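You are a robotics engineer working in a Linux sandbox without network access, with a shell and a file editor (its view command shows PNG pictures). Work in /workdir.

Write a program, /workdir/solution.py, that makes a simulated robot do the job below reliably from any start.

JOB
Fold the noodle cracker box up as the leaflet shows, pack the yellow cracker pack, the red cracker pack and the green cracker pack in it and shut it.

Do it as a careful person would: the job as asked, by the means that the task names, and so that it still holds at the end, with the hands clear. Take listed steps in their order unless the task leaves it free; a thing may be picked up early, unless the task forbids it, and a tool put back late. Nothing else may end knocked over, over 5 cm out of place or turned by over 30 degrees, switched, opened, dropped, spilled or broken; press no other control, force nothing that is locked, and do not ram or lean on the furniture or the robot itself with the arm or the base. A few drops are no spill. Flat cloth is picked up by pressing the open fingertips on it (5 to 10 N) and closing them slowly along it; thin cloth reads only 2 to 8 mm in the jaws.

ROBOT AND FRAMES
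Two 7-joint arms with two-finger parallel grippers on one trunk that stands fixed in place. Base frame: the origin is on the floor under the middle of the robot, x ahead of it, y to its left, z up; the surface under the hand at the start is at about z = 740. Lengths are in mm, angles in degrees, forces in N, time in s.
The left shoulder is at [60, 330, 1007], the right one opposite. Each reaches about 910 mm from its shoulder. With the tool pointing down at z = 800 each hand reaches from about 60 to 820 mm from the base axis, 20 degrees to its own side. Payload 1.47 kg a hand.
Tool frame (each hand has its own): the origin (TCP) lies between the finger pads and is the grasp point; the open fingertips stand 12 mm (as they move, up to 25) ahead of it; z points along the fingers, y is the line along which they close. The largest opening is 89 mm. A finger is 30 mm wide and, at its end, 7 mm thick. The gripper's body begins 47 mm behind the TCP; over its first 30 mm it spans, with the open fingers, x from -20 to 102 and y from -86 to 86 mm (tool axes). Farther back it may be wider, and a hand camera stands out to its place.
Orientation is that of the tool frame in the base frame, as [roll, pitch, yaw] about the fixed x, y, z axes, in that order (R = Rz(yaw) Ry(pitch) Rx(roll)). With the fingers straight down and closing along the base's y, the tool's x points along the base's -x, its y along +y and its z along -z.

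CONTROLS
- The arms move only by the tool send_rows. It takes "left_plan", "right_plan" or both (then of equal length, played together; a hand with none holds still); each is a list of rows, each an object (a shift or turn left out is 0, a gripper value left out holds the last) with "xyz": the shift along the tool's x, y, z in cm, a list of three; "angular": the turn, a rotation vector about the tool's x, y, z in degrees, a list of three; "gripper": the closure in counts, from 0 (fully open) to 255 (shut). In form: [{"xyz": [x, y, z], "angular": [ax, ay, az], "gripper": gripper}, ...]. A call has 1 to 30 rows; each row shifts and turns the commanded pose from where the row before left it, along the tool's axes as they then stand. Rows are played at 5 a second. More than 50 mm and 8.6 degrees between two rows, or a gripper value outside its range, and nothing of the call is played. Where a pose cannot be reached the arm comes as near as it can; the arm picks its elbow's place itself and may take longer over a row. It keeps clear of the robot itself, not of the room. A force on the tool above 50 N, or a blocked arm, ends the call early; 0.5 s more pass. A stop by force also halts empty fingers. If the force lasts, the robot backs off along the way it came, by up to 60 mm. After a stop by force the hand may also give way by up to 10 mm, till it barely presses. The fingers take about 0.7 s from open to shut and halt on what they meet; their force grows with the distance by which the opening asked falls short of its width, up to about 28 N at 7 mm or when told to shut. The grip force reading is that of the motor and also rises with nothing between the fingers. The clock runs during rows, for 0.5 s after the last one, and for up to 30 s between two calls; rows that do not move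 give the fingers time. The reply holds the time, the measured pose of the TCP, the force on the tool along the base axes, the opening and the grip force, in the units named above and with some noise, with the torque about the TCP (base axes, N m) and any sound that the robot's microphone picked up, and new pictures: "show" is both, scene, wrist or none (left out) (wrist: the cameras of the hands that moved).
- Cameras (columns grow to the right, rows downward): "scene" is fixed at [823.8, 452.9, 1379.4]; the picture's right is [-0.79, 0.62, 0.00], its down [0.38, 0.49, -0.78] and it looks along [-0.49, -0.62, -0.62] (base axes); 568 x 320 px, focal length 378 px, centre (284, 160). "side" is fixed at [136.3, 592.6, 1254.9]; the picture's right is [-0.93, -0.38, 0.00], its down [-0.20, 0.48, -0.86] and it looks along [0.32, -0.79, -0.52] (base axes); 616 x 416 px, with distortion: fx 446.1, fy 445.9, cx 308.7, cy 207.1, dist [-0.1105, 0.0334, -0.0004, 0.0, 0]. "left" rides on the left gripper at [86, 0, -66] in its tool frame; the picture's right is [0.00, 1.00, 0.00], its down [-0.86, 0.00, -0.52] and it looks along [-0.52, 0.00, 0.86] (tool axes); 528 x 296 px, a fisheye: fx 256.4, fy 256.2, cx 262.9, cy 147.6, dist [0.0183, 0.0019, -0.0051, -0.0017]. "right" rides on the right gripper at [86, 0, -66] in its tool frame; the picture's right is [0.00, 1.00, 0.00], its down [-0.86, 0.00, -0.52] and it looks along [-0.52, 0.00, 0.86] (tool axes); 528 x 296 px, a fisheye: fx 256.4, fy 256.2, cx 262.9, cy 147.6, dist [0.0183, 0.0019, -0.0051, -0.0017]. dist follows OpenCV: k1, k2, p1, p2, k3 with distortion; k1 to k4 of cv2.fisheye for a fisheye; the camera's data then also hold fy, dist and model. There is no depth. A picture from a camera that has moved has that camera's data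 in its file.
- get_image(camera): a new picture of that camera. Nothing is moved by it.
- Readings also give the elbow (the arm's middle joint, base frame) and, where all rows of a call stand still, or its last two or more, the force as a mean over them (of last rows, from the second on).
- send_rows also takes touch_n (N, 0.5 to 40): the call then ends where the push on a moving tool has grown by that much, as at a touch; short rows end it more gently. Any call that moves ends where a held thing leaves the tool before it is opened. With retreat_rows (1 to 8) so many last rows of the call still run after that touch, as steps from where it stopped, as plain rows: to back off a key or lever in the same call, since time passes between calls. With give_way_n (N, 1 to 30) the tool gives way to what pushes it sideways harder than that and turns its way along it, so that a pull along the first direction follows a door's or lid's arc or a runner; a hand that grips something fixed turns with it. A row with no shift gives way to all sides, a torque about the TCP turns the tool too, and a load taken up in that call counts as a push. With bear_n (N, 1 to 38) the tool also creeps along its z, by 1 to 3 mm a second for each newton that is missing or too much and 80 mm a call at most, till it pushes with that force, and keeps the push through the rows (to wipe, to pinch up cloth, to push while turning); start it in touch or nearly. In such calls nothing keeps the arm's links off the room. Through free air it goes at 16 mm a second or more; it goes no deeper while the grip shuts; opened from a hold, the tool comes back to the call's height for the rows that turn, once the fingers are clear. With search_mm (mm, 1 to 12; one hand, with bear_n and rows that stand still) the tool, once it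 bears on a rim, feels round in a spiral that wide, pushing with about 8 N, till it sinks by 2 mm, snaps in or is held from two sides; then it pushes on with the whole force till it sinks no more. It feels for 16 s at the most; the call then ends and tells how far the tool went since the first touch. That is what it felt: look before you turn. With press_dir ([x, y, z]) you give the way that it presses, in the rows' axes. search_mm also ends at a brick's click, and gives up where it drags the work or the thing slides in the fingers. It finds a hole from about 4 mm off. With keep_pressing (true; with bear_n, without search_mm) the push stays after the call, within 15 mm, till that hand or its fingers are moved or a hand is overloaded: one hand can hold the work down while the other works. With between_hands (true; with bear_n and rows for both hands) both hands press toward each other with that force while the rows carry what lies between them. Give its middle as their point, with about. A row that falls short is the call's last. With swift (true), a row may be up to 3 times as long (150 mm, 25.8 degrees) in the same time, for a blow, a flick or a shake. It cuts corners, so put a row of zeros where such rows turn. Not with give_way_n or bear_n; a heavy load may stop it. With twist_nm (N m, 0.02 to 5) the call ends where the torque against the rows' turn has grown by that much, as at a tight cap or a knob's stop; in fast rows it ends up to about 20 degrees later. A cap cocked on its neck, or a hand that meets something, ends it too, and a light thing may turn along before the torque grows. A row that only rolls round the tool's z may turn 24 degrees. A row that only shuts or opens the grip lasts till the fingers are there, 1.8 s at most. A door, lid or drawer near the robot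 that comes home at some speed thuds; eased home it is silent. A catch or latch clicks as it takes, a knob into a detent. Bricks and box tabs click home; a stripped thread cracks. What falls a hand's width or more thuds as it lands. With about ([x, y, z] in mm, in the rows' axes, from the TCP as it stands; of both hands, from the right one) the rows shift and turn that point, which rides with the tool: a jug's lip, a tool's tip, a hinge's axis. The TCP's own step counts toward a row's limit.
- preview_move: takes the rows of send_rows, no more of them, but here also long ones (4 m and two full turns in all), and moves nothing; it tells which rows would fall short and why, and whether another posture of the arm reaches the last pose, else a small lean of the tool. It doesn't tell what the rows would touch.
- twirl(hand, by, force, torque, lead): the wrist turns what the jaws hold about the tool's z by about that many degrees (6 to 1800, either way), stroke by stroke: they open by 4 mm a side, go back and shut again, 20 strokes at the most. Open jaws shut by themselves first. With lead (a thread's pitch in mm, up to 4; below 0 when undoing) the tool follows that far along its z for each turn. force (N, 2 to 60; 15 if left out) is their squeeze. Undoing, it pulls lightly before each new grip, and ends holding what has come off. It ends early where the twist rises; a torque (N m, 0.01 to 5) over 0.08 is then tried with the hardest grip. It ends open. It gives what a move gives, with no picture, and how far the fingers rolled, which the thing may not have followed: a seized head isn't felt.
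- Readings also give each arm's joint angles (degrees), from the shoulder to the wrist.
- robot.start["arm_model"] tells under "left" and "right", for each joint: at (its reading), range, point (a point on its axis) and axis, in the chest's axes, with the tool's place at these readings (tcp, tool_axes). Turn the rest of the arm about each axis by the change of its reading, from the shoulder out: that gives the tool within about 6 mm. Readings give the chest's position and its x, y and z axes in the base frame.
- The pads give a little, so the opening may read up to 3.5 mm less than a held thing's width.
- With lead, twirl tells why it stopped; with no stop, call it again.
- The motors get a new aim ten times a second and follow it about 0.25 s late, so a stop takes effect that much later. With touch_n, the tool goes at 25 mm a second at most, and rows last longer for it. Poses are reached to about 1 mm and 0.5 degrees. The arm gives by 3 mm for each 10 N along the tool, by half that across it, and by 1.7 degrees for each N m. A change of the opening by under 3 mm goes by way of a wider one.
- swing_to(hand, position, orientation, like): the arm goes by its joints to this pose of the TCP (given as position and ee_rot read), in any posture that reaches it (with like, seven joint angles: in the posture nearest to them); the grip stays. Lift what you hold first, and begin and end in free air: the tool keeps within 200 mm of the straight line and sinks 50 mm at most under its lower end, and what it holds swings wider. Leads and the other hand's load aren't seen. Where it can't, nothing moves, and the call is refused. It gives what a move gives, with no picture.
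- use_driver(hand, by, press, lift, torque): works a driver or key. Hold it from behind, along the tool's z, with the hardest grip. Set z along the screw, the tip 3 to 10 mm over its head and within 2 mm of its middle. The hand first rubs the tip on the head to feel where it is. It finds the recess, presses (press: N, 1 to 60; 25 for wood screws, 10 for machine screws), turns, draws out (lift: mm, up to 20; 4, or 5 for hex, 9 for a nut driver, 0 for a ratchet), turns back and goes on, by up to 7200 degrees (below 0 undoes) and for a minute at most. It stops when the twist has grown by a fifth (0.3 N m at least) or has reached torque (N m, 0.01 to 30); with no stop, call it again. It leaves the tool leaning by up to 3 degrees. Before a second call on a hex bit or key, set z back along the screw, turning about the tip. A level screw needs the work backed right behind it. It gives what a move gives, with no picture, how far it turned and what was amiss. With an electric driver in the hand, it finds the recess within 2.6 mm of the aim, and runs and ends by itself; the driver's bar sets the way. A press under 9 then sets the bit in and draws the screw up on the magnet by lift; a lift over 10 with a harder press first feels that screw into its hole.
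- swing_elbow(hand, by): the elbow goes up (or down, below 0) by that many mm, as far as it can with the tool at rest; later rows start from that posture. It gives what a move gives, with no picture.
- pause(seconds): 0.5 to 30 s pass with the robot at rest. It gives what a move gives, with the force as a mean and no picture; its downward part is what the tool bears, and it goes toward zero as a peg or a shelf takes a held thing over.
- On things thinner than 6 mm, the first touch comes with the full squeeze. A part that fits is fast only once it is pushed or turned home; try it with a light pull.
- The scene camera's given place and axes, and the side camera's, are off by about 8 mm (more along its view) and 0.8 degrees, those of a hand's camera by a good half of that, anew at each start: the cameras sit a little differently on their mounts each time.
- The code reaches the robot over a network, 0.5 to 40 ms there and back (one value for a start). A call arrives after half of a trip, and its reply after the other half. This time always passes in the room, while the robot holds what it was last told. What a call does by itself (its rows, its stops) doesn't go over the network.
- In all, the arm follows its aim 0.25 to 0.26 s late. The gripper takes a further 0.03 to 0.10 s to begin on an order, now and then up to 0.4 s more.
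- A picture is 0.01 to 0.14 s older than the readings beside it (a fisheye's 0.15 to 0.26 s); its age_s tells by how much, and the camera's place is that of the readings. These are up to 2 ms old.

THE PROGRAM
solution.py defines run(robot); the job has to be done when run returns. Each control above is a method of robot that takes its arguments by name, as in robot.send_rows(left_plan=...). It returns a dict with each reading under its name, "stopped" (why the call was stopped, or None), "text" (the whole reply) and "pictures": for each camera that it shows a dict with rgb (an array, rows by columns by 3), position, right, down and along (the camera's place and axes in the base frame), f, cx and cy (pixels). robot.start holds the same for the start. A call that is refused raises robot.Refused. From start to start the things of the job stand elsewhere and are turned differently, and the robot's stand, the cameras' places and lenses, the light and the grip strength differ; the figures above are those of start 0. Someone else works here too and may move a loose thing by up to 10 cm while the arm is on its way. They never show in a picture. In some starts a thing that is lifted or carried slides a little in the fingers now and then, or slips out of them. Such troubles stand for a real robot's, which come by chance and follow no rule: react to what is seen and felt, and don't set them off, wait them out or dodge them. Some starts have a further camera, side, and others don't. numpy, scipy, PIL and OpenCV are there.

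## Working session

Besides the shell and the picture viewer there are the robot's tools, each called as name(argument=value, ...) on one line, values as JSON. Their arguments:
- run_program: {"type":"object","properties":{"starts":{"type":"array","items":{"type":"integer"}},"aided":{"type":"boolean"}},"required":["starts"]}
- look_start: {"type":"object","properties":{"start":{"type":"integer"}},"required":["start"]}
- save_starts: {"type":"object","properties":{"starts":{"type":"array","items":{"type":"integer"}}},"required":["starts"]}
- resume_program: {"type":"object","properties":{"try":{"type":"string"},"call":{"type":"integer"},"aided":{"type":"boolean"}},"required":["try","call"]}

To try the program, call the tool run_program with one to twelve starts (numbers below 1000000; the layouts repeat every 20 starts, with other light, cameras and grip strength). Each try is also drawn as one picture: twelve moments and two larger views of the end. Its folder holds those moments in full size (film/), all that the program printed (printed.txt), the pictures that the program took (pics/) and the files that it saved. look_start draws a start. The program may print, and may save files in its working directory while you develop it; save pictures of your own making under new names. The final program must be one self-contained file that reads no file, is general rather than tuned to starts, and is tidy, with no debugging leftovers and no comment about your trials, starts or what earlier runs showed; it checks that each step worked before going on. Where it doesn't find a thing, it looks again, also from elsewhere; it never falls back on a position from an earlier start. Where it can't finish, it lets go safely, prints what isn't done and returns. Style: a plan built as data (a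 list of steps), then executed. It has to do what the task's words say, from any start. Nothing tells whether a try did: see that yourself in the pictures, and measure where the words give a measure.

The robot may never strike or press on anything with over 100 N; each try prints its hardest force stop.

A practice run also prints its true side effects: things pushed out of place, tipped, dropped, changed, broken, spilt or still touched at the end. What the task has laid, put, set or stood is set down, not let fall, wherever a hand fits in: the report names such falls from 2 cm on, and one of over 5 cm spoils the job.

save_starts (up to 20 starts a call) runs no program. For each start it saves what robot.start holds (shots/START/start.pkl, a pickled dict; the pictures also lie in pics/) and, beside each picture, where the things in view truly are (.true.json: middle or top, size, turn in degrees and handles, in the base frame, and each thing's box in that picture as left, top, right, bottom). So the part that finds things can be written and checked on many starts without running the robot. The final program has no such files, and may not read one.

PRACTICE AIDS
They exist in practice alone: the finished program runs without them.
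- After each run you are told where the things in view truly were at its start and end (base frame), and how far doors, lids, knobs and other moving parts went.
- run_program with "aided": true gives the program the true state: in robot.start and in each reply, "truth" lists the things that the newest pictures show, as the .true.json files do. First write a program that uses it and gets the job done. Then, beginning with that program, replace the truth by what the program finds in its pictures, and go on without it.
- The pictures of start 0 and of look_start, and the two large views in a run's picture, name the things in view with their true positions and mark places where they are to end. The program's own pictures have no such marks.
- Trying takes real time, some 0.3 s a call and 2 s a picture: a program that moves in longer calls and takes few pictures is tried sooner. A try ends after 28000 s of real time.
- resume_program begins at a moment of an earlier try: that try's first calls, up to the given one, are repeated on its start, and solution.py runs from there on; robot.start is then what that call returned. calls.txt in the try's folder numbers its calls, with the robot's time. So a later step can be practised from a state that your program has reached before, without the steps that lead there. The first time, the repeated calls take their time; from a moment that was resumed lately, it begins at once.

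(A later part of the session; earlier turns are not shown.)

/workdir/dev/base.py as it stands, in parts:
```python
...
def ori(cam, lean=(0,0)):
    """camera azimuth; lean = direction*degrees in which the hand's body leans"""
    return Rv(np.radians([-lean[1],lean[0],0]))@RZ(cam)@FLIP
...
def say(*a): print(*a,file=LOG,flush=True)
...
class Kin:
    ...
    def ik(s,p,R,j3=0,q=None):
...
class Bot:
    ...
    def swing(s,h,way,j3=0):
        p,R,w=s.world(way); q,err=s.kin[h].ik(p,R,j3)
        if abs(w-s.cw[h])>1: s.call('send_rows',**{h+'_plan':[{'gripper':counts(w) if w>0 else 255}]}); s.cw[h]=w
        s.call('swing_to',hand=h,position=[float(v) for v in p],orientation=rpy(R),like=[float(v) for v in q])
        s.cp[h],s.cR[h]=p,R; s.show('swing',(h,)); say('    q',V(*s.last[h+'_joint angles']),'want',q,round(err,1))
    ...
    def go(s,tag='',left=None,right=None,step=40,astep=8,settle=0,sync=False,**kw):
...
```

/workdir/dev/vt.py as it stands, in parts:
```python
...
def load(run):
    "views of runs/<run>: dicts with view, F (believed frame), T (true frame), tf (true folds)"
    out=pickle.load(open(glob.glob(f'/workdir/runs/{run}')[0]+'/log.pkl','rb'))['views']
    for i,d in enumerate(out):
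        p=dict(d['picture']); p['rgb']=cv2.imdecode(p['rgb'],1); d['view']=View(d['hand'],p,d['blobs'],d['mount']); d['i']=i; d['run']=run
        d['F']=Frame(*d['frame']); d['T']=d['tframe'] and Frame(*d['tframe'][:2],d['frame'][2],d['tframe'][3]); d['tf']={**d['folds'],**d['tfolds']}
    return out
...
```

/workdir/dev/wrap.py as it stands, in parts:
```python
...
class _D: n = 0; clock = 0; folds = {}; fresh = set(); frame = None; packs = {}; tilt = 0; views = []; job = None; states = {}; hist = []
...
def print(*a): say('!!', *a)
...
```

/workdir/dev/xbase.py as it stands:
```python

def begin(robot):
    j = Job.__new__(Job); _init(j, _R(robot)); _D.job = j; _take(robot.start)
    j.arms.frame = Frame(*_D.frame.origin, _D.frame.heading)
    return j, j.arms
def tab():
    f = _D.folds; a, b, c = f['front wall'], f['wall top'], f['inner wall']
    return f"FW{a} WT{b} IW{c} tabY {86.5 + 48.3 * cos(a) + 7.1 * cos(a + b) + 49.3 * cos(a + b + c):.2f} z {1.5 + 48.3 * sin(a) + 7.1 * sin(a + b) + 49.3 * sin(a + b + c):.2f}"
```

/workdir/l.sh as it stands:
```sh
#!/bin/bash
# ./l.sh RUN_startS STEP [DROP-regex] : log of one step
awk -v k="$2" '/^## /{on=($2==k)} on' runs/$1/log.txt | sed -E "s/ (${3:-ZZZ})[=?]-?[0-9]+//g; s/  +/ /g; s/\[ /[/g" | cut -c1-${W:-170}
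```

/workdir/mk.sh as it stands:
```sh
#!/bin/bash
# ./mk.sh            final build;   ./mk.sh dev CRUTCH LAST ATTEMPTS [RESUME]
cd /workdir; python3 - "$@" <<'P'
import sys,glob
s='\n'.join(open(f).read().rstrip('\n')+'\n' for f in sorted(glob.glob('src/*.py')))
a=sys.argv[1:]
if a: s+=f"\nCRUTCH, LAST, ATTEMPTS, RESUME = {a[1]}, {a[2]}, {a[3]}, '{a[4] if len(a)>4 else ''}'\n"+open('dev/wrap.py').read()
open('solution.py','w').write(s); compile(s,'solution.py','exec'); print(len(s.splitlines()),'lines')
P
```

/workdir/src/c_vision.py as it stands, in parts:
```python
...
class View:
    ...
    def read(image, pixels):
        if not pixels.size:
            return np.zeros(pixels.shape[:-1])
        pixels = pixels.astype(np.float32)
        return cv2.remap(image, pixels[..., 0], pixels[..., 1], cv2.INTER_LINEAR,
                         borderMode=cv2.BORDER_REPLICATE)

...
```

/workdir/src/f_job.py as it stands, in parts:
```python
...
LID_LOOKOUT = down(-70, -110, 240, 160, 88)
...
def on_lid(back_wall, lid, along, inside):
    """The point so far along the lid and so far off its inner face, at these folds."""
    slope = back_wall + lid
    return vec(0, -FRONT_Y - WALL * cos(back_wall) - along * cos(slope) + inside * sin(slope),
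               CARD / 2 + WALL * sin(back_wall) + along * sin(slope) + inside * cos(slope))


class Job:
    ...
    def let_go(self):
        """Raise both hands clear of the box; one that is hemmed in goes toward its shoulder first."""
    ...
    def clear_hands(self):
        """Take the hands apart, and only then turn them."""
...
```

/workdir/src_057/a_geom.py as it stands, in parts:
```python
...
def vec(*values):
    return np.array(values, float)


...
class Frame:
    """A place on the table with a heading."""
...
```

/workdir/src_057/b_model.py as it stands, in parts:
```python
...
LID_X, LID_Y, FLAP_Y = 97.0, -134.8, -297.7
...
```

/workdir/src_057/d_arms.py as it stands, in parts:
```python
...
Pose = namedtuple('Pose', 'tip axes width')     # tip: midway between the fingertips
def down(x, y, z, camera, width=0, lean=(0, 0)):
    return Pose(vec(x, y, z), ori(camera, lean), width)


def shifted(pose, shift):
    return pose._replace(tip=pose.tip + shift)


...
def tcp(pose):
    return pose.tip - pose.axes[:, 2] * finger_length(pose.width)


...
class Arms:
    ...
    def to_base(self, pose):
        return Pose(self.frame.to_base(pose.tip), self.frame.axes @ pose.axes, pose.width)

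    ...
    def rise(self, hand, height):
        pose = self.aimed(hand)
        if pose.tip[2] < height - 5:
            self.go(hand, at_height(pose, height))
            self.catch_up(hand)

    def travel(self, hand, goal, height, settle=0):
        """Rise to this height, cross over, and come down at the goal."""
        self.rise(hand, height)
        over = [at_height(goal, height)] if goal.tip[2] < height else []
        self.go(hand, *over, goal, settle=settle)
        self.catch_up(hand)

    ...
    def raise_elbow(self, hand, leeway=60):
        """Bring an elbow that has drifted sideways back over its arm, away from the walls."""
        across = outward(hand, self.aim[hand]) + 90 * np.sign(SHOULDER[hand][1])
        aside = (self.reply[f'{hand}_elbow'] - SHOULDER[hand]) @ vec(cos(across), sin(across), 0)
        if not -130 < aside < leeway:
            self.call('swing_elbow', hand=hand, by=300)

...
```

```bash
cd /workdir && W=200 ./l.sh 057_start28 6 'DROP|FOLDS' | head -24; W=200 ./l.sh 057_start22 18 'WT|NBE|FBE|NW|FWG|FL|BW|LID' | head -50
```

```text
## 6 turn in the near front ear call 178 t 233 frame [398.7 -159.1 740. ] 7.1 box[-0.8 -0.8]-0 NS=82 FS=91 NFE?-36 FFE=89 NBE=-36 FBE=-36
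179 236 find_box:1024 L[-102.9 136.7 125.4] F[0.9 0.3 -0.4] w61 box[-0.8 -0.8]-0 NS=82 FS=91 NFE=-36 FFE=89 NBE=-36 FBE=-36
180 236 find_box:1024 L[-102.4 136.6 125.4] F[-0.2 -0.1 -0.3] w61 box[-0.8 -0.8]-0 NS=82 FS=91 NFE=-36 FFE=89 NBE=-36 FBE=-36
 V19 l share 0.95 n104 0.2s err[0.4 1.1]0.0
182 239 fold_ear:1313 L[-157.4 78.4 54.5] F[0.3 0.1 0. ] w61 box[0.6 -1.2]-0 NS=82 FS=91 NFE=-36 FFE=89 NBE=-36 FBE=-36
183 240 fold_ear:1313 L[-156.8 77.5 54. ] F[-0.1 0.2 -0.3] w61 box[0.6 -1.2]-0 NS=82 FS=91 NFE=-36 FFE=89 NBE=-36 FBE=-36
184 243 fold_ear:1315 L[-147.6 79.8 6.7] F[-0.1 -0.3 1.5] w57 box[0.6 -1.2]-0 NS=82 FS=91 NFE=-36 FFE=89 NBE=-36 FBE=-36 STOP row 7 (left hand): the force on the tool changed by as much
!! Could not turn in the near front ear: the near front ear jams.
185 244 withdraw:1085 R[11.5 -59.1 24. ] F[0.1 -0.3 0.2] w0 box[-0.4 -1.1]-0 NS=82 FS=91 NFE=-36 FFE=89 NBE=-36 FBE=-36
186 244 withdraw:1085 R[11.6 -59.1 23.9] F[-0.2 -0.4 0.3] w0 box[-0.4 -1.1]-0 NS=82 FS=91 NFE=-36 FFE=89 NBE=-36 FBE=-36
187 246 withdraw:1086 R[11.2 -54.4 100.3] F[0. 1. 1.1] w0 box[-0.4 -1.1]-0 NS=82 FS=91 NFE=-36 FFE=89 NBE=-36 FBE=-36
188 247 withdraw:1086 R[11.1 -54.5 100.2] F[0.1 0.1 0. ] w0 box[-0.4 -1.1]-0 NS=82 FS=91 NFE=-36 FFE=89 NBE=-36 FBE=-36
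189 248 withdraw:1086 L[-148.2 81.7 99.5] F[0.2 0.2 0.1] w57 box[-0.4 -1.1]-0 NS=82 FS=91 NFE=-36 FFE=89 NBE=-36 FBE=-36
190 250 clear_hands:1113 L[1. 127.8 150.4] F[-0.4 1.2 0.8] w0 R[-18. -222.8 149.3] F[0. -0.7 0.3] w0 box[-0.4 -1.1]-0 NS?82 FS?91 NFE=-36 FFE=89 NBE=-36 FBE?-36
191 251 clear_hands:1114 L[1. 127.8 150.2] F[-0.2 -0.4 0.5] w0 R[-18.1 -222.7 150.5] F[-0.2 0.2 0.1] w0 box[-0.4 -1.1]-0 NS?82 FS?91 NFE=-36 FFE=89 NBE=-36 FBE?-36
192 252 find_box:1024 L[28.8 80.7 191.3] F[1.1 -0.3 0.4] w60 box[-0.4 -1.1]-0 NS?82 FS=91 NFE?-36 FFE=89 NBE=-36 FBE?-36
 V20 l share 0.93 n239 0.3s err[0.4 1.2]-0.0
194 254 clear_hands:1113 L[-0.3 131.8 148.5] F[-0. -0.1 -0.4] w0 R[-20.2 -220.5 149.5] F[-0.2 0.4 -1.1] w0 box[-0.4 -1.2]0 NS?82 FS?91 NFE=-36 FFE=89 NBE=-36 FBE?-36
195 256 hold_down:1121 L[-106.9 139.8 121.6] F[0.1 -0. -1.1] w60 box[-0.4 -1.2]0 NS=82 FS?91 NFE=-36 FFE?89 NBE=-36 FBE?-36
196 256 hold_down:1121 L[-106.3 139.6 121.8] F[-0.1 -0.1 -0. ] w60 box[-0.4 -1.2]0 NS=82 FS?91 NFE=-36 FFE?89 NBE=-36 FBE?-36
197 258 hold_down:1124 R[14.4 -56.7 63.5] F[0.4 -0.1 0.3] w0 box[-0.4 -1.2]0 NS=82 FS=91 NFE=-36 FFE=89 NBE=-36 FBE=-36
198 262 lower:1104 R[14.9 -60.1 11.8] F[-0. -0.2 0.2] w0 box[-0.4 -1.2]0 NS=82 FS=91 NFE=-36 FFE=89 NBE=-36 FBE=-36
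199 262 hold_down:1126 R[15. -60.1 11.9] F[0.1 0.2 0.1] w0 box[-0.4 -1.2]0 NS=82 FS=91 NFE=-36 FFE=89 NBE=-36 FBE=-36
200 263 hold_down:1126 R[15.1 -57.6 11.3] F[-1. 0.4 0. ] w0 box[-0.4 -1.2]0 NS=82 FS=91 NFE=-36 FFE=89 NBE=-36 FBE=-36
## 18 pack the red pack call 549 t 764 frame [399.5 -49.3 740. ] 5.8 box[-0.5 -0.6]-1
550 765 withdraw:1086 L[0.7 -2.8 238.2] F[0. -0.8 -0.3] w70 box[-0.5 -0.6]-1
551 768 clear_hands:1113 L[0.5 129.1 240.8] F[-0.4 0.1 -0.2] w0 R[-19.9 -219.4 239.7] F[0.3 1.4 0.1] w0 box[-0.5 -0.6]-1
552 770 clear_hands:1113 L[1. 128.5 240.2] F[-0.2 -0.3 -0.1] w0 R[-19.9 -219.4 239.7] F[0.4 -0.3 -0.8] w0 box[-0.5 -0.6]-1
553 771 find_box:1024 L[30.5 111.3 136.9] F[-0.6 -1. 0.2] w62 box[-0.5 -0.6]-1
 V55 l share 0.97 n252 0.3s err[-0. 0.9]0.8 BW34 LID22(21)
555 774 pick_pack:1501 L[14.1 202.9 134.2] F[0.1 0.2 1.4] w62 box[0. -0.9]-1
556 776 pick_pack:1501 L[-1.9 292.8 134.7] F[0.2 0.7 0.3] w62 box[0. -0.9]-1
557 777 pick_pack:1501 L[-12.9 349.9 134. ] F[-0.1 -0.6 1.1] w62 box[0. -0.9]-1
 V56 fit red at[-8.8 349.4 0. ] err[1.2 -0.1 0. ]-0.1 tilt0 share 0.84
 V56 fit red at[-8.8 349.3 0. ] err[1.2 -0. 0. ]-0.1 tilt0 share 0.84
560 780 pick_pack:1501 L[-9.6 350.5 55.2] F[-0.3 0.2 0.8] w62 box[0. -0.9]-1
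 V57 fit red at[-8.5 350.2 0. ] err[0.7 -0.8 0. ]-0.1 tilt0 share 0.99
 V57 fit red at[-8.5 350.2 0. ] err[0.7 -0.8 0. ]-0.2 tilt0 share 0.99
562 781 pick_pack:1511 L[-8. 350.2 54.4] F[-1.3 0.5 -0.3] w62 box[0. -0.9]-1
563 782 pick_pack:1511 L[-8.1 350.3 55.6] F[-0.2 -0.4 -0.1] w62 box[0. -0.9]-1
564 784 lower:1104 L[-7.6 350.7 14.3] F[-0.8 -0.7 -0.9] w62 box[0. -0.9]-1
565 785 pick_pack:1513 L[-7.5 349.6 15. ] F[0. -0.1 0.4] w55 box[0. -0.9]-1
566 786 pick_pack:1514 L[-8. 349.9 7.9] F[0.3 -0.2 0.3] w55 box[0. -0.9]-1
567 787 pick_pack:1515 L[-8.2 349.1 8.3] F[0.1 -0.1 -0.1] w52 box[0. -0.9]-1
568 790 carry_pack:1538 L[3.9 265.4 41.1] F[0.6 0.2 -0.5] w44 box[0. -0.9]-1 STOP row 9 (left hand): the held thing left the tool; the comman
!! Could not pack the red pack: stopped in row 9 (left hand): the held thing left the tool; the commanded pose is now the measured one.
569 791 withdraw:1086 L[2.5 266.9 238.2] F[-0.3 -0.8 0.1] w44 box[0. -0.9]-1
570 794 clear_hands:1113 L[3.2 129.1 240.5] F[1. 1. 0.] w0 R[-20.8 -221.1 239.7] F[-0.1 0.2 -0.5] w0 box[0. -0.9]-1
571 796 clear_hands:1113 L[2.9 130. 240.7] F[1.4 -0.4 -0.8] w0 R[-20.8 -221.1 239.7] F[1. 0.7 0.1] w0 box[0. -0.9]-1
572 798 find_box:1024 L[29.1 79.2 189.6] F[-0.4 -0.8 1. ] w61 box[0. -0.9]-1
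 V58 l share 0.96 n240 1.4s err[0.8 0.5]0.7 BW35 LID*22(21)
574 800 withdraw:1086 L[29. 80.3 240.8] F[1.3 0.4 -1. ] w61 box[-0.8 -0.5]-1
575 801 clear_hands:1113 L[-1.2 130.1 241.1] F[0.1 -0. -1.3] w0 R[-20.1 -219.3 240.4] F[-0.7 -0.3 0.6] w0 box[-0.8 -0.5]-1
576 803 find_box:1024 L[30.7 110.2 133.8] F[-0.6 1. 0.6] w63 box[-0.8 -0.5]-1
 V59 l share 0.97 n252 0.3s err[-0.3 1.3]0.8 BW34 LID22(21)
578 805 pick_pack:1501 L[17.4 200.8 134.5] F[-0.6 0.4 -0.8] w63 box[0.3 -1.3]-1
579 807 pick_pack:1501 L[2.4 292.6 137. ] F[-0.6 0.4 0.2] w63 box[0.3 -1.3]-1
580 809 pick_pack:1501 L[-8.1 349.2 136.5] F[0.4 -0.5 0.3] w63 box[0.3 -1.3]-1
 V60 fit red at[-7.5 335.5 0. ] err[0.3 -1.5 0. ]-0.3 tilt0 share 0.81
 V60 fit red at[-7.2 334.8 0. ] err[0.3 -0.8 0. ]0.1 tilt0 share 0.92
583 812 pick_pack:1501 L[-6.7 335.2 54. ] F[1. 0.1 0.3] w63 box[0.3 -1.3]-1
 V61 fit red at[-7.1 334.9 0. ] err[0.1 -0.9 0. ]0.7 tilt0 share 0.99
 V61 fit red at[-7.1 335. 0. ] err[0.1 -0.9 0. ]0.7 tilt0 share 0.99
585 813 pick_pack:1511 L[-7.7 335.1 55.4] F[0.1 0.7 0. ] w63 box[0.3 -1.3]-1
586 813 pick_pack:1511 L[-6.5 335.2 55. ] F[0.6 0.4 0.5] w63 box[0.3 -1.3]-1
587 816 lower:1104 L[-6.4 334.7 12.5] F[0.7 -0.1 0. ] w63 box[0.3 -1.3]-1
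588 817 pick_pack:1513 L[-6.3 334.8 13. ] F[-0.1 -0. 0.2] w55 box[0.3 -1.3]-1
589 818 pick_pack:1514 L[-6.5 334.7 6.5] F[0.4 0.5 -0.1] w55 box[0.3 -1.3]-1
590 819 pick_pack:1515 L[-6.6 334.7 8.1] F[-0.2 -0.2 -0.1] w52 box[0.3 -1.3]-1
591 824 carry_pack:1538 L[42. -2.2 73. ] F[-0.4 -0.6 0.5] w52 box[0.3 -1.3]-1
 V62 fit red at[41. -2.5 65. ] err[-0. -1.4 1. ]-0.3 tilt0 share 0.84
593 825 carry_pack:1546 L[40.7 -1.3 73.7] F[0.4 -0.3 -0.6] w52 box[0.3 -1.3]-1
594 828 set_down:1525 L[40.7 -1.8 17.5] F[0.5 -0.6 -0.3] w52 box[0.3 -1.3]-1
595 829 set_down:1526 L[40.4 -1.4 11.9] F[-0. -0.4 -0.2] w52 box[0.3 -1.3]-1
```

View /workdir/runs/057_start46/film/08_655s.png

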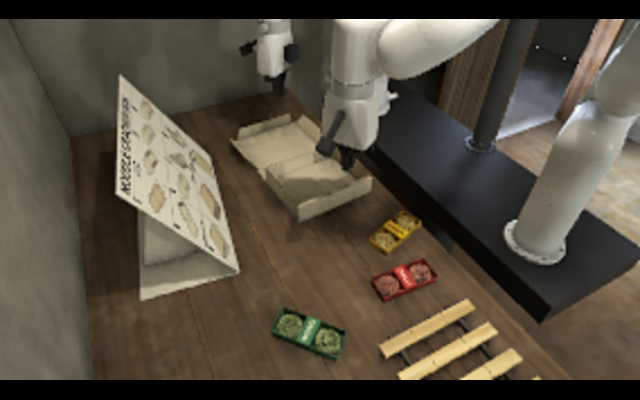

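```bash
cd /workdir && cat runs/057_start46/printed.txt | head; for d in runs/057_*; do echo "$d $(W=400 ./l.sh ${d#runs/} 16 'WT|NBE|FBE|NW|FWG|FL' | head -1 | cut -c1-100)"; W=400 ./l.sh ${d#runs/} 16 | grep -o 'ELBOW.*\|rq\[.*' | tr '\n' ';'; echo; done; sed -n 1,80p dev/base.py | grep -n "class Kin" -A32
```

```text
runs/057_start113 ## 16 raise the back wall and the lid call 486 t 653 frame [398.1 -117.4 740. ] 4.5 box[-1.1 -0.5]1
ELBOW 158 -548;
runs/057_start22 ## 16 raise the back wall and the lid call 481 t 660 frame [398.5 -50.5 740. ] 5.0 box[0.4 -0.5]-0

runs/057_start28 ## 16 raise the back wall and the lid call 504 t 668 frame [399.8 -62.6 740. ] 4.8 box[-0.9 -0.3]0

runs/057_start36 ## 16 raise the back wall and the lid call 496 t 670 frame [399.9 -100.8 740. ] 4.4 box[0.1 -0.2]1

runs/057_start39 ## 16 raise the back wall and the lid call 496 t 653 frame [400.1 -105.1 740. ] 5.1 box[-0.1 0.2]-0
ELBOW 166 -561;
runs/057_start41 ## 16 raise the back wall and the lid call 491 t 652 frame [400.2 -118.4 740. ] 4.8 box[-0.3 -0.6]0

runs/057_start46 ## 16 raise the back wall and the lid call 478 t 648 frame [400.9 -54.4 740. ] 4.0 box[-1.9 0.5]0
rq[34 -49 -42 148 6 76];
runs/057_start49 ## 16 raise the back wall and the lid call 477 t 661 frame [399.3 -130.2 740. ] 4.0 box[-1.4 -0.7]0
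ELBOW 169 -549;
runs/057_start51 ## 16 raise the back wall and the lid call 500 t 647 frame [399.6 -82.8 740. ] 4.0 box[-2.6 -0. ]1
ELBOW 186 -555;
runs/057_start52 ## 16 raise the back wall and the lid call 487 t 645 frame [400.4 -64.6 740. ] 5.9 box[0.5 -0.4]0
ELBOW 206 -542;
runs/057_start54 ## 16 raise the back wall and the lid call 643 t 841 frame [399.9 -51.1 740. ] 5.0 box[-0.9 0.1]0
ELBOW 214 -540;
runs/057_start55 ## 16 raise the back wall and the lid call 481 t 654 frame [397.6 -60.6 740. ] 5.2 box[0.3 -1.4]-0

32:class Kin:
33-    def __init__(s,m,chest):
34-        s.at=V(*m['at']); s.pt=np.array(m['point'])+chest; s.ax=np.array(m['axis']); s.rng=np.array(m['range'])
35-        s.tcp=V(*m['tcp'])+chest; s.R=np.array(m['tool_axes']).T
36-    def fk(s,q):
37-        R=np.eye(3); t=np.zeros(3); pts=[]; axs=[]
38-        for p,a,d in zip(s.pt,s.ax,q-s.at):
39-            pts.append(R@p+t); axs.append(R@a); Q=rot(a,d); t=t+R@(p-Q@p); R=R@Q
40-        return R@s.tcp+t,R@s.R,np.array(pts),np.array(axs)
41-    def ik(s,p,R,j3=0,q=None):
42-        if q is None:
43-            q=V(0,10,j3,110,0,70,0); d=(p-R[:,2]*247-s.pt[0]); q[0]=np.degrees(np.arctan2(d[1],d[0]))*np.sign(s.ax[0][2])-j3
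44-            R0=s.fk(q)[1]; q[6]=((split(R)[0]-split(R0)[0]+180)%360-180)*np.sign(s.ax[6][2])
45-        q=q.copy()
46-        for i in range(60):
47-            t,Rq,pts,axs=s.fk(q); e=np.r_[p-t,rv(R@Rq.T)*300]
48-            if np.linalg.norm(e)<0.05: break
49-            J=np.hstack([np.cross(axs,t-pts),axs*300]).T; J[:,2]=0
50-            dq=np.degrees(J.T@np.linalg.solve(J@J.T+100*np.eye(6),e)); q+=dq*min(1,15/abs(dq).max())
51-            q[6]=(q[6]+180)%360-180; q[:6]=np.clip(q[:6],s.rng[:6,0],s.rng[:6,1])
52-        return q,float(np.linalg.norm(e))
53-class Bot:
54-    def __init__(s, robot):
55-        s.r=robot; s.n=0; s.both=False; s.truth={}; s.pics=[]; s.hist=[]
56-        s.o=V(0,0,740); s.B=np.eye(3); s.w={}
57-        s.take(robot.start)
58-        st=robot.start if 'arm_model' in robot.start else pickle.load(open('/workdir/shots/2/start.pkl','rb'))
59-        s.kin={h:Kin(st['arm_model'][h],V(*st['chest position'])) for h in HANDS}
60-        s.cp={h:s.p[h].copy() for h in HANDS}; s.cR={h:s.R[h].copy() for h in HANDS}
61-        s.cw={h:s.w[h] for h in HANDS}
62-    def take(s, rep):
63-        for t in rep.get('truth',[]): s.truth[t['name'].replace('noodle cracker ','').replace('box ','')]=t
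64-        s.fresh={t['name'].replace('noodle cracker ','').replace('box ','') for t in rep.get('truth',[])}
```

```bash
cd /workdir && for s in 51 113 22; do W=200 ./l.sh 057_start$s 16 'WT|NBE|FBE|FWG|FL' | grep -A12 'raise_back_:1451' | tail -n +2 | head -8; echo; done; grep -h ELBOW runs/057_*/log.txt | awk '{print $3}' | sort | uniq -c; grep -h ELBOW runs/057_*/log.txt | grep -v raise_back | grep -o '^ *[0-9]* *[0-9]* [a-z_:0-9]*\|ELBOW.*' | paste - - | head -30
```

```text
527 682 raise_back_:1451 R[-105.4 -210.2 16.9] F[0.7 -0.3 -0.5] w70 box[-1.8 -0.3]0 NW=52
528 685 raise_back_:1452 R[-97. -208.2 17.9] F[0.9 1.6 3.3] w3 box[-3. -2.2]1 NW=90
529 691 raise_back_:1457 R[-98.8 -71.8 123.7] F[-1.7 -1.7 -0.3] w3 box[-1.8 0.7]0/1 LID=4 NW=90
531 695 raise_back_:1459 R[-97.6 -105.3 104.6] F[0.9 1.3 3.4] w3 box[-2. -2.3]1 LID=47 NW=90
533 698 raise_back_:1461 R[-98.6 -118.7 112.6] F[-0. -0.4 -0.9] w3 box[-1.8 -0.3]0/1 LID=28 NW=90
534 700 raise_back_:1462 R[-106.7 -118.2 112.9] F[0.3 -0.5 0.2] w70 box[-1.8 -0.3]0 LID=21 NW=52
535 701 withdraw:1083 L[49.9 83.3 18.4] F[0. 0.1 0.1] w28 box[-1.8 -0.3]0 LID=21 NW=52
536 703 withdraw:1086 L[50.7 84. 239.9] F[0.9 0.4 -0.2] w28 box[-1.8 -0.3]0 BW=35 LID=21 NW=52

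511 686 raise_back_:1451 R[-104.9 -210.1 17.8] F[-0.5 -0.3 0.2] w70 box[-0.2 -0.9]-0 NW=51
512 688 raise_back_:1452 R[-95.3 -209.4 18. ] F[0.9 2.2 2.5] w3 box[-0.3 -2.9]1 NW=90
513 694 raise_back_:1457 R[-96.6 -71.6 124.6] F[-1.8 -2. -0.4] w3 box[0. 1.1]-0/1 LID=4 NW=89
515 699 raise_back_:1459 R[-96.3 -107.4 104.8] F[1.2 1.4 3.3] w3 box[0.9 0. ]-0 LID=48 NW=89
517 701 raise_back_:1461 R[-97. -121.3 112.1] F[-0.6 -0. -0.9] w3 box[0. 1.1]-0 BW=47 LID=26 NW=89
518 703 raise_back_:1462 R[-105. -121.1 112.9] F[-0.4 -0.2 -0.2] w70 box[1. 1.]-0 BW?47 LID=22 NW=51
519 704 withdraw:1083 L[52.3 84.4 18.8] F[-0.1 -0. 0.2] w28 box[1. 1.]-0 BW?47 LID=22 NW=51
520 706 withdraw:1086 L[51.5 83.7 240. ] F[-0.5 -0.1 -1.4] w28 box[1. 1.]-0 BW=35 LID=22 NW=51

503 691 raise_back_:1451 R[-105.5 -209. 18.2] F[1.3 0.1 0.1] w70 box[0. -1.5]-0 NW=50
504 694 raise_back_:1452 R[-97. -210. 19.5] F[1.9 1.9 4. ] w3 box[-0.2 -3.5]1 NW=89
505 699 raise_back_:1457 R[-98.4 -71.5 124.5] F[-1.2 -1.6 -0.3] w3 box[-0.9 -0.4]-0/1 LID=5 NW=89
507 704 raise_back_:1459 R[-97.2 -106. 104.6] F[0.9 1.9 3. ] w3 box[-0.2 -3.5]1 LID=49 NW=90
508 705 raise_back_:1461 R[-97.3 -120.2 112.7] F[0.6 1.3 -1.8] w3 box[-0.1 -2.5]-0/1 LID=30 NW=90
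509 706 raise_back_:1462 R[-105.8 -121. 112.8] F[-0.3 0.3 0.1] w70 box[0. -1.5]-0 LID=21 NW=51
510 708 withdraw:1083 L[52.7 81.6 19.1] F[-0.1 -0.1 0. ] w28 box[0. -1.5]-0 LID=21 NW=51
511 710 withdraw:1086 L[50.9 82.1 241.2] F[0.4 -0.7 -0.1] w28 box[0. -1.5]-0 BW=35 LID=21 NW=51

      6 find_box:1024
      2 swing:768
      1 swing:771
      1 tuck_wings:1621
  1    1 swing:768	ELBOW 313 -506
  2    2 swing:771	ELBOW 404 -506
  3    3 swing:768	ELBOW 403 -505
525  713 find_box:1024	ELBOW 158 -548
536  714 find_box:1024	ELBOW 166 -561
516  724 find_box:1024	ELBOW 169 -549
539  708 find_box:1024	ELBOW 186 -555
741  970 tuck_wings:1621	ELBOW 189 -495
522  702 find_box:1024	ELBOW 206 -542
679  898 find_box:1024	ELBOW 214 -540
```

```bash
cd /workdir && for s in 51 52 22; do W=200 ./l.sh 057_start$s 16 'WT|NBE|FBE|FWG|FL|NW' | tail -8; echo; done; python3 - <<'P'
import pickle,numpy as np,glob
np.set_printoptions(suppress=True,precision=0,linewidth=200)
for d in sorted(glob.glob('runs/057_*')):
    s=pickle.load(open(d+'/log.pkl','rb'))['states']
    print(d, np.array(s[16]['q']), np.array(s[17]['q']))
P
ls runs/057_start46/pics | head -5
```

```text
534 700 raise_back_:1462 R[-106.7 -118.2 112.9] F[0.3 -0.5 0.2] w70 box[-1.8 -0.3]0 LID=21
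535 701 withdraw:1083 L[49.9 83.3 18.4] F[0. 0.1 0.1] w28 box[-1.8 -0.3]0 LID=21
536 703 withdraw:1086 L[50.7 84. 239.9] F[0.9 0.4 -0.2] w28 box[-1.8 -0.3]0 BW=35 LID=21
537 704 raise_back_:1464 R[-106.5 -74.2 137.3] F[-1. 0.5 0.3] w70 box[-1.8 -0.3]0 BW=35 LID=21
538 705 withdraw:1086 R[-107.3 -75.1 239.6] F[0.1 -0.1 0.4] w70 box[-1.8 -0.3]0 BW=35 LID=21
539 708 find_box:1024 R[-70.9 -107.2 240.3] F[0.4 -0.1 0.4] w87 box[-1.8 -0.3]0 BW=35 LID=21 ELBOW 186 -555
541 711 find_box:1024 R[-68.7 -109.3 240.8] F[-0.3 0.4 1.7] w87 box[-1.8 -0.3]0 BW=35 LID=21
 V49 r share 0.84 n243 1.4s err[1.8 0.1]0.1 BW34(35) LID*22(21)

517 693 withdraw:1083 L[52.6 81.9 17.6] F[0.1 -0.2 0. ] w29 box[0.4 -1. ]0 BW?47 LID=20
518 695 withdraw:1086 L[54.1 83.5 239.8] F[0.8 -0.3 -0.8] w29 box[0.4 -1. ]0 BW=31 LID=20
519 696 raise_back_:1464 R[-104.5 -77.1 138.6] F[0.3 -0.3 0.9] w70 box[0.4 -1. ]0 BW=31 LID=20
520 697 withdraw:1086 R[-103.7 -79.5 239.2] F[-0.2 -0.5 -0.1] w70 box[0.4 -1. ]0 BW=31 LID=20
521 698 withdraw:1086 R[-103.8 -79.6 239.1] F[0.1 0. -0.1] w70 box[0.4 -1. ]0 BW=31 LID=20
522 702 find_box:1024 R[-73.4 -105.1 241. ] F[-0.6 0.3 -0.8] w86 box[0.4 -1. ]0 BW=31 LID=20 ELBOW 206 -542
524 704 find_box:1024 R[-70.7 -107. 239.9] F[-0.5 -0.5 -0.2] w86 box[0.4 -1. ]0 BW=31 LID=20
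 V49 r share 0.88 n252 1.3s err[0.1 0.1]-0.1 BW31(31) LID*21(20)

510 708 withdraw:1083 L[52.7 81.6 19.1] F[-0.1 -0.1 0. ] w28 box[0. -1.5]-0 LID=21
511 710 withdraw:1086 L[50.9 82.1 241.2] F[0.4 -0.7 -0.1] w28 box[0. -1.5]-0 BW=35 LID=21
512 710 raise_back_:1464 R[-106.5 -76.5 138.9] F[0.7 -0.3 -0.2] w70 box[0. -1.5]-0 BW=35 LID=21
513 712 withdraw:1086 R[-108.6 -74.9 239.8] F[-0.4 -0.4 0.1] w70 box[0. -1.5]-0 BW=35 LID=21
514 712 withdraw:1086 R[-108.6 -74.8 239.6] F[-0.4 0.2 0.1] w70 box[0. -1.5]-0 BW=35 LID=21
515 716 find_box:1024 R[-70.6 -108.3 241.2] F[0.2 -0.3 0. ] w87 box[0. -1.5]-0 BW=35 LID=21
516 717 find_box:1024 R[-67.9 -112. 240.4] F[0. 0. 0.8] w87 box[0. -1.5]-0 BW=35 LID=21
 V49 r share 0.93 n276 1.4s err[1.4 -0.1]0.7 BW34(35) LID*22(21)

runs/057_start113 [ 14. -12. -30. 143.  -8.  48. -15.] [-146.   36.  168.  143.   -8.   74. -139.]
runs/057_start22 [  5. -12. -12. 145.  -4.  48.  -9.] [  30.  -30.    0.  140.   -0.   69. -135.]
runs/057_start28 [  9. -12. -17. 144.  -4.  48. -10.] [  34.  -31.   -5.  141.   -3.   69. -134.]
runs/057_start36 [ 22. -13. -36. 143. -10.  49. -11.] [  23.  -35.   -0.  144.   -0.   71. -142.]
runs/057_start39 [ 12. -11. -26. 143.  -6.  48. -15.] [-143.   35.  168.  144.   -8.   72. -137.]
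runs/057_start41 [ 14. -11. -30. 142.  -7.  48. -16.] [  29.  -35.   -8.  144.   -5.   72. -142.]
runs/057_start46 [ -3. -13.  -4. 145.  -1.  48. -11.] [  54.  -33.  -19.  141.  -11.   71. -123.]
runs/057_start49 [ 22. -13. -41. 142. -11.  48. -14.] [-153.   36.  171.  144.   -5.   74. -142.]
runs/057_start51 [ 16. -13. -27. 144.  -8.  48. -10.] [-135.   34.  164.  142.  -10.   72. -129.]
runs/057_start52 [ 15. -12. -23. 143.  -6.  48. -10.] [-130.   32.  162.  140.  -10.   71. -129.]
runs/057_start54 [ 12. -13. -18. 145.  -5.  48.  -8.] [-127.   31.  161.  140.  -10.   70. -124.]
runs/057_start55 [ 12. -13. -20. 144.  -6.  48.  -9.] [  11.  -32.   15.  141.    8.   71. -146.]
000_left.json
000_left.png
000_right.json
000_right.png
000_scene.json
28:wing pinch raise works (e21; BW rest 36). box shoots away if unbraced at phi=65 -> L must press on front wall's top corner all the way. 036 call 360 = BW creased, R behind lid, L pinching
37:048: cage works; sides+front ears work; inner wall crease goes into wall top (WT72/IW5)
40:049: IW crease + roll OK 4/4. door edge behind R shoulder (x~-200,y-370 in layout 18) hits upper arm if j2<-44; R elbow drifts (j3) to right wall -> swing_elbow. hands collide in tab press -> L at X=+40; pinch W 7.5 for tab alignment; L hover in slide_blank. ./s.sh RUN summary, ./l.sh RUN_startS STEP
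```

```bash
cd /workdir && cat mkx.sh && cat > dev/x2.py <<'E'

_CASE = {0: (46, 400.9, -54.4, 4.0)}
def run(robot):
    j, arms = begin(robot)
    import os
    S = int(os.getcwd().split('start')[-1]) if 'start' in os.getcwd() else -1
    say(os.getcwd())
    def q(tag):
        r = arms.reply; say(f"   {tag} t{_D.clock:.1f} q{np.round(r['right_joint angles']).astype(int)} elbow{np.round(r['right_elbow']).astype(int)}")
    for (x, y, h), like, split in [((400, -83, 4), [16, -13, -27, 144, -8, 48, -10], 0), ((401, -54, 4), [-3, -13, -4, 145, -1, 48, -11], 0),
                            ((401, -54, 4), [-3, -13, -4, 145, -1, 48, -11], 1), ((400, -83, 4), [16, -13, -27, 144, -8, 48, -10], 1)]:
        try:
            arms.frame = Frame(x, y, 740, h); say('## case', x, y, split)
            arms.swing('left', down(0, 130, 150, 0), [-40, -20, 0, 130, 0, 70, 0])
            arms.swing('right', down(-20, -220, 150, -90), like); q('start')
            arms.go('left', down(52, 83, 18, 0, 10, (25, 0)))
            arms.travel('right', down(-105, -190, 130, 90, 70), 100); q('look')
            def pose(back_wall, lid, width):
                tip = on_lid(back_wall, lid, 75, 16) - X * (LID_X + 8 * (width > 50))
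                return Pose(tip, ori(90, (0, back_wall + lid - 35)), width)
            start = 0, 0
            above = shifted(pose(*start, 70), on_lid(*start, 75, 70) - on_lid(*start, 75, 16))
            for goal in (above._replace(axes=ori(90, (0, sum(start) - 18))), above, pose(*start, 70)):
                arms.go('right', goal, step=20); q('approach')
                arms.raise_elbow('right', 20); q('elbow')
            arms.go('right', pose(*start, 0), step=3); q('pinch')
            way = [pose(angle, 0, 0) for angle in range(10, 91, 10)]
            if split:
                for p in way: arms.go('right', p, step=12); q('lift')
            else:
                arms.go('right', *way, step=12, settle=5); q('lift')
            arms.go('right', *[pose(angle, 92 - angle, 0) for angle in (80, 70, 60, 50, 42, 36)], step=10); q('lid')
            arms.go('right', pose(42, 46, 0), pose(47, 30, 0), step=12); q('back')
            arms.rise('left', 240)
            arms.go('right', shifted(pose(47, 30, 70), (0, 45, 25))); q('off')
            arms.rise('right', 240); q('risen')
            arms.travel('right', LID_LOOKOUT, 240); q('lookout')
        except Trouble as t:
            say('!!', t); q('trouble'); j.headroom = 240; j.let_go()
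E
./mkx.sh dev/x2.py; python3 - <<'P'
import pickle,numpy as np
np.set_printoptions(suppress=True,precision=0,linewidth=200)
B={}; exec(open('/workdir/dev/base.py').read(),B)
import glob
exec('\n'.join(open(f).read() for f in sorted(glob.glob('/workdir/src/*.py'))))
st=pickle.load(open('shots/106/start.pkl','rb'))
k=B['Kin'](st['arm_model']['left'],vec(*st['chest position']))
f=Frame(400,-60,740,5); p=down(0,130,150,0); p=Pose(f.to_base(p.tip),f.axes@p.axes,0)
print(k.ik(tcp(p),p.axes))
P
```

```text
#!/bin/bash
# ./mkx.sh dev/xN.py : experiment = src + wrapper + file
cd /workdir; ./mk.sh dev 0 99 4 >/dev/null; cat dev/xbase.py "$1" >> solution.py; python3 -m py_compile solution.py
(array([ 38.4,  -5.8,   0. , 132.5,  -0. ,  53.3,  43.4]), 0.0025332079679403355)
```

```bash
cd /workdir && sed -i 's/\[-40, -20, 0, 130, 0, 70, 0\]/[38, -10, 0, 132, 0, 55, 43]/; s/down(52, 83, 18, 0, 10/down(52, 83, 30, 0, 10/' dev/x2.py && ./mkx.sh dev/x2.py
```

```text
(no output)
```

run_program(starts=[51], aided=true)

```text
start 51: the program ran to its end; ended at 181 s after 116 calls; force stops 0; side effects: none; picture: runs/062_start51/film.png
truly, at the start (base frame, mm): noodle cracker box middle [437.0, -174.0, 741.0], turned 170.0 degrees; yellow cracker pack middle [398.0, 75.0, 750.0], turned -178.0 degrees; noodle cracker box inside top [436.0, -176.0, 743.0], turned 170.0 degrees; red cracker pack middle [385.0, 222.0, 750.0], turned 165.0 degrees; green cracker pack middle [568.0, 142.0, 750.0], turned 18.0 degrees; bamboo slat middle [405.0, 292.0, 756.0], turned 0.0 degrees; bamboo slat middle [405.0, 346.0, 756.0], turned 0.0 degrees; noodle cracker box back wall middle [418.0, -283.0, 741.0], turned to -0.0 degrees (shut 90.0, open 0.0); dowel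 cap middle [550.0, 330.0, 749.0], turned 90.0 degrees; noodle cracker box right side middle [313.0, -152.0, 741.0], turned to 0.0 degrees (shut 90.0, open 0.0); noodle cracker box inner wall middle [465.0, -11.0, 741.0], turned to -0.0 degrees (shut 90.0, open 0.0); noodle cracker box front wall middle [456.0, -65.0, 741.0], turned to -0.0 degrees (shut 90.0, open 0.0); noodle cracker box left side middle [561.0, -196.0, 741.0], turned to 0.0 degrees (shut 90.0, open 0.0); noodle cracker box right back ear middle [294.0, -261.0, 741.0], turned to 0.0 degrees (shut 90.0, open 0.0); bamboo slat middle [405.0, 400.0, 756.0], turned 0.0 degrees; noodle cracker box wall top middle [461.0, -38.0, 741.0], turned to -0.0 degrees (shut 90.0, open 0.0)
truly, at the end (base frame, mm): noodle cracker box middle [437.0, -174.0, 741.0], turned 170.0 degrees; yellow cracker pack middle [398.0, 75.0, 750.0], turned -178.0 degrees; noodle cracker box inside top [436.0, -176.0, 743.0], turned 170.0 degrees; red cracker pack middle [385.0, 222.0, 750.0], turned 165.0 degrees; green cracker pack middle [568.0, 142.0, 750.0], turned 18.0 degrees; noodle cracker box right side middle [313.0, -152.0, 741.0], turned to 0.0 degrees (shut 90.0, open 0.0); noodle cracker box right back ear middle [294.0, -261.0, 741.0], turned to 0.0 degrees (shut 90.0, open 0.0); noodle cracker box inner wall middle [465.0, -11.0, 741.0], turned to -0.0 degrees (shut 90.0, open 0.0); noodle cracker box wall top middle [461.0, -38.0, 741.0], turned to -0.0 degrees (shut 90.0, open 0.0); noodle cracker box front wall middle [456.0, -65.0, 741.0], turned to -0.0 degrees (shut 90.0, open 0.0); noodle cracker box back wall middle [418.0, -283.0, 741.0], turned to -0.0 degrees (shut 90.0, open 0.0); noodle cracker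 box right front ear middle [333.0, -41.0, 741.0], turned to -0.0 degrees (shut 90.0, open 0.0); noodle cracker box left front ear middle [580.0, -85.0, 741.0], turned to -0.0 degrees (shut 90.0, open 0.0); noodle cracker box right lid wing middle [285.0, -370.0, 741.0], turned to 0.0 degrees (shut 90.0, open 0.0); noodle cracker box lid middle [399.0, -387.0, 741.0], turned to 0.0 degrees (shut 90.0, open 0.0); noodle cracker box left side middle [561.0, -196.0, 741.0], turned to 0.0 degrees (shut 90.0, open 0.0)
truly, parts that move: noodle cracker box back wall turns from 90 (shut) to 0 (open) degrees: -0 at the start, -0 to -0 on the way, -0 at the end; noodle cracker box right side turns from 90 (shut) to 0 (open) degrees: 0 at the start, 0 to 0 on the way, 0 at the end; noodle cracker box inner wall turns from 90 (shut) to 0 (open) degrees: -0 at the start, -0 to -0 on the way, -0 at the end; noodle cracker box front wall turns from 90 (shut) to 0 (open) degrees: -0 at the start, -0 to -0 on the way, -0 at the end; noodle cracker box left side turns from 90 (shut) to 0 (open) degrees: 0 at the start, 0 to 0 on the way, 0 at the end; noodle cracker box right back ear turns from 90 (shut) to 0 (open) degrees: 0 at the start, 0 to 0 on the way, 0 at the end; noodle cracker box wall top turns from 90 (shut) to 0 (open) degrees: -0 at the start, -0 to -0 on the way, -0 at the end; noodle cracker box left back ear turns from 90 (shut) to 0 (open) degrees: 0 at the start, 0 to 0 on the way, 0 at the end
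```

```bash
cd /workdir && grep -v '^ *[0-9]\+ \+[0-9]\+ ' runs/062_start51/log.txt | cut -c1-120
```

```text
/workdir/runs/062_start51
## case 400 -83 0
   start t12.8 q[-59 -43  57 146  38  66  58] elbow[   6 -155 1244]
   look t21.9 q[ 10 -35   1 161   0  58 -83] elbow[ -64 -352 1275]
   approach t23.3 q[  11  -29  -20  169   12   43 -110] elbow[ -32 -365 1287]
   elbow t24.2 q[  11  -29  -20  169   12   43 -110] elbow[ -32 -367 1284]
   approach t25.3 q[  16  -21  -38  163   26   50 -132] elbow[   8 -377 1296]
   elbow t26.3 q[   0  -18  -20  163   33   53 -137] elbow[  20 -347 1300]
   approach t27.4 q[   4   -4  -22  162   45   46 -150] elbow[  88 -352 1304]
   elbow t27.4 q[   4   -4  -22  162   45   46 -150] elbow[  88 -352 1304]
   pinch t28.6 q[   4   -4  -22  161   44   47 -150] elbow[  91 -349 1302]
   lift t34.8 q[ 25  16  36 124 -33  96 -16] elbow[ 160 -250 1278]
   lid t36.5 q[ 23  16  34 130 -36  92 -15] elbow[ 159 -253 1279]
   back t37.7 q[ 17  -4  34 141 -27  76 -30] elbow[  71 -295 1302]
   off t40.5 q[ 20  -1  36 134 -24  82 -27] elbow[  82 -292 1299]
   risen t41.6 q[ 20 -11  35 126 -20  95 -38] elbow[  34 -306 1305]
   lookout t45.4 q[  31  -33   -4  143   -3   70 -136] elbow[ -39 -395 1281]
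## case 401 -54 0
   start t53.9 q[-63 -52  63 144  47  74  56] elbow[   8 -115 1205]
   look t63.3 q[ 21 -35  -3 162  -2  56 -75] elbow[ -56 -379 1275]
   approach t64.7 q[  22  -31  -26  170    8   40 -100] elbow[ -34 -395 1282]
   elbow t65.7 q[  12  -29  -13  170   18   41 -106] elbow[ -32 -363 1287]
   approach t66.8 q[  16  -22  -32  166   30   48 -129] elbow[   0 -377 1296]
   elbow t67.9 q[  -2  -19  -12  165   38   52 -135] elbow[  11 -337 1303]
   approach t69.0 q[   2   -5  -13  164   50   44 -148] elbow[  84 -339 1303]
   elbow t69.0 q[   2   -5  -13  164   50   44 -148] elbow[  84 -339 1303]
   pinch t70.1 q[   2   -5  -13  162   49   45 -148] elbow[  85 -339 1302]
   lift t76.5 q[ 37  19  26 118 -31  98 -17] elbow[ 159 -224 1268]
   lid t78.2 q[ 35  18  24 124 -34  94 -16] elbow[ 163 -232 1271]
   back t79.4 q[ 29   1  24 136 -27  78 -27] elbow[  98 -285 1300]
   off t82.0 q[ 32   4  26 130 -25  84 -24] elbow[ 103 -280 1291]
   risen t83.1 q[ 31  -5  26 121 -22  98 -33] elbow[  68 -296 1305]
   lookout t87.5 q[  36  -30   -6  140   -3   70 -131] elbow[ -19 -396 1287]
## case 401 -54 1
   start t95.6 q[-63 -52  63 143  47  74  56] elbow[   4 -117 1206]
   look t105.5 q[ 21 -36  -3 162  -2  56 -74] elbow[ -60 -379 1273]
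   approach t106.8 q[  23  -30  -26  169    8   40 -100] elbow[ -31 -392 1283]
   elbow t107.8 q[  12  -28  -13  169   17   42 -107] elbow[ -31 -362 1289]
   approach t109.1 q[  17  -22  -31  166   31   48 -129] elbow[   4 -374 1296]
   elbow t110.4 q[  14  -21  -28  165   32   48 -130] elbow[   4 -371 1298]
   approach t111.5 q[  22   -6  -33  164   49   42 -147] elbow[  82 -353 1302]
   elbow t111.5 q[  22   -6  -33  164   49   42 -147] elbow[  82 -353 1302]
   pinch t112.7 q[  21   -6  -33  162   47   44 -146] elbow[  82 -350 1302]
   lift t113.6 q[  18  -19  -23  167   30   37 -122] elbow[  24 -365 1300]
   lift t114.6 q[  14  -26  -10  169   18   37 -102] elbow[ -17 -359 1295]
   lift t115.5 q[ 12 -30   2 167   9  42 -86] elbow[ -36 -349 1286]
   lift t116.5 q[ 12 -29  13 162   2  48 -72] elbow[ -40 -340 1289]
   lift t117.4 q[ 12 -26  23 156  -4  54 -59] elbow[ -25 -325 1292]
   lift t118.3 q[ 10 -18  32 148 -12  63 -47] elbow[   6 -311 1300]
   lift t119.2 q[ 10  -7  40 139 -20  73 -34] elbow[  58 -295 1303]
   lift t120.3 q[ 13   8  44 129 -29  86 -22] elbow[ 128 -276 1288]
   lift t122.3 q[ 30  21  34 118 -33  98 -15] elbow[ 171 -234 1267]
   lid t124.0 q[ 28  20  32 124 -35  95 -14] elbow[ 171 -239 1267]
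   back t125.1 q[ 20   1  32 136 -27  78 -27] elbow[  94 -288 1300]
   off t127.8 q[ 23   4  35 129 -25  85 -24] elbow[ 105 -278 1298]
   risen t129.6 q[ 23  -6  34 121 -21  98 -34] elbow[  61 -298 1305]
   lookout t133.9 q[  31  -30    0  140    0   70 -134] elbow[ -28 -383 1287]
## case 400 -83 1
   start t142.2 q[-59 -42  57 145  38  66  59] elbow[   6 -159 1244]
   look t151.5 q[  8 -36   4 161   2  58 -85] elbow[ -71 -342 1273]
   approach t152.8 q[   8  -28  -16  169   15   43 -111] elbow[ -30 -357 1290]
   elbow t153.6 q[   8  -29  -16  169   15   43 -111] elbow[ -31 -355 1290]
   approach t154.7 q[  12  -20  -33  163   28   51 -133] elbow[   8 -371 1298]
   elbow t155.9 q[ -10  -17  -10  163   36   55 -139] elbow[  23 -335 1300]
   approach t157.0 q[  -7   -4  -11  162   46   46 -151] elbow[  89 -341 1301]
   elbow t157.0 q[  -7   -4  -11  162   46   46 -151] elbow[  89 -341 1301]
   pinch t158.1 q[  -7   -4  -11  161   45   47 -150] elbow[  91 -342 1302]
   lift t159.1 q[  -5  -17   -4  166   36   42 -132] elbow[  23 -328 1303]
   lift t160.1 q[  -6  -25    6  168   26   42 -114] elbow[ -21 -317 1296]
   lift t161.0 q[  -7  -32   18  168   20   44 -100] elbow[ -48 -300 1284]
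   lift t161.9 q[ -7 -35  29 164  14  49 -86] elbow[ -65 -290 1272]
   lift t162.8 q[ -8 -34  39 159   8  54 -74] elbow[ -67 -278 1272]
   lift t163.7 q[-12 -30  52 152   2  60 -62] elbow[ -52 -264 1275]
   lift t164.6 q[-20 -23  66 144  -7  68 -50] elbow[ -14 -254 1283]
   lift t165.5 q[-44 -16  96 135 -15  77 -38] elbow[  36 -228 1287]
   lift t166.4 q[-58 -31 113 126  -9  83 -43] elbow[  12 -162 1248]
   lid t169.3 q[-77 -19 132 132 -21  82 -31] elbow[  69 -196 1274]
   back t170.5 q[-75   5 126 140 -31  79 -26] elbow[ 100 -314 1301]
   off t173.1 q[-71   1 127 134 -25  83 -26] elbow[  89 -294 1301]
   risen t174.2 q[-73  13 133 124 -29 102 -26] elbow[ 106 -346 1302]
   lookout t181.4 q[-140   34  168  143   -7   71 -132] elbow[ -26 -416 1278]
```

```bash
cd /workdir && python3 - <<'P'
s=open('dev/x2.py').read()
a=s.index("    for (x, y, h), like, split in"); b=s.index("        try:")
s=s[:a]+"    for (x, y, h), like, split in [((401, -54, 4), [-3, -13, -4, 145, -1, 48, -11], 0), ((401, -54, 4), [-3, -13, -4, 145, -1, 48, -11], 1)]:\n"+s[b:]
s=s.replace("arms.swing('right', down(-20, -220, 150, -90), like); q('start')","arms.swing('right', down(0, -322, 125, 0, 70), like); q('start'); j.clear_hands(); q('clear')")
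s=s.replace("down(52, 83, 30, 0, 10","down(52, 83, 40, 0, 10")
open('dev/x2.py','w').write(s)
P
./mkx.sh dev/x2.py
```

```text
(no output)
```

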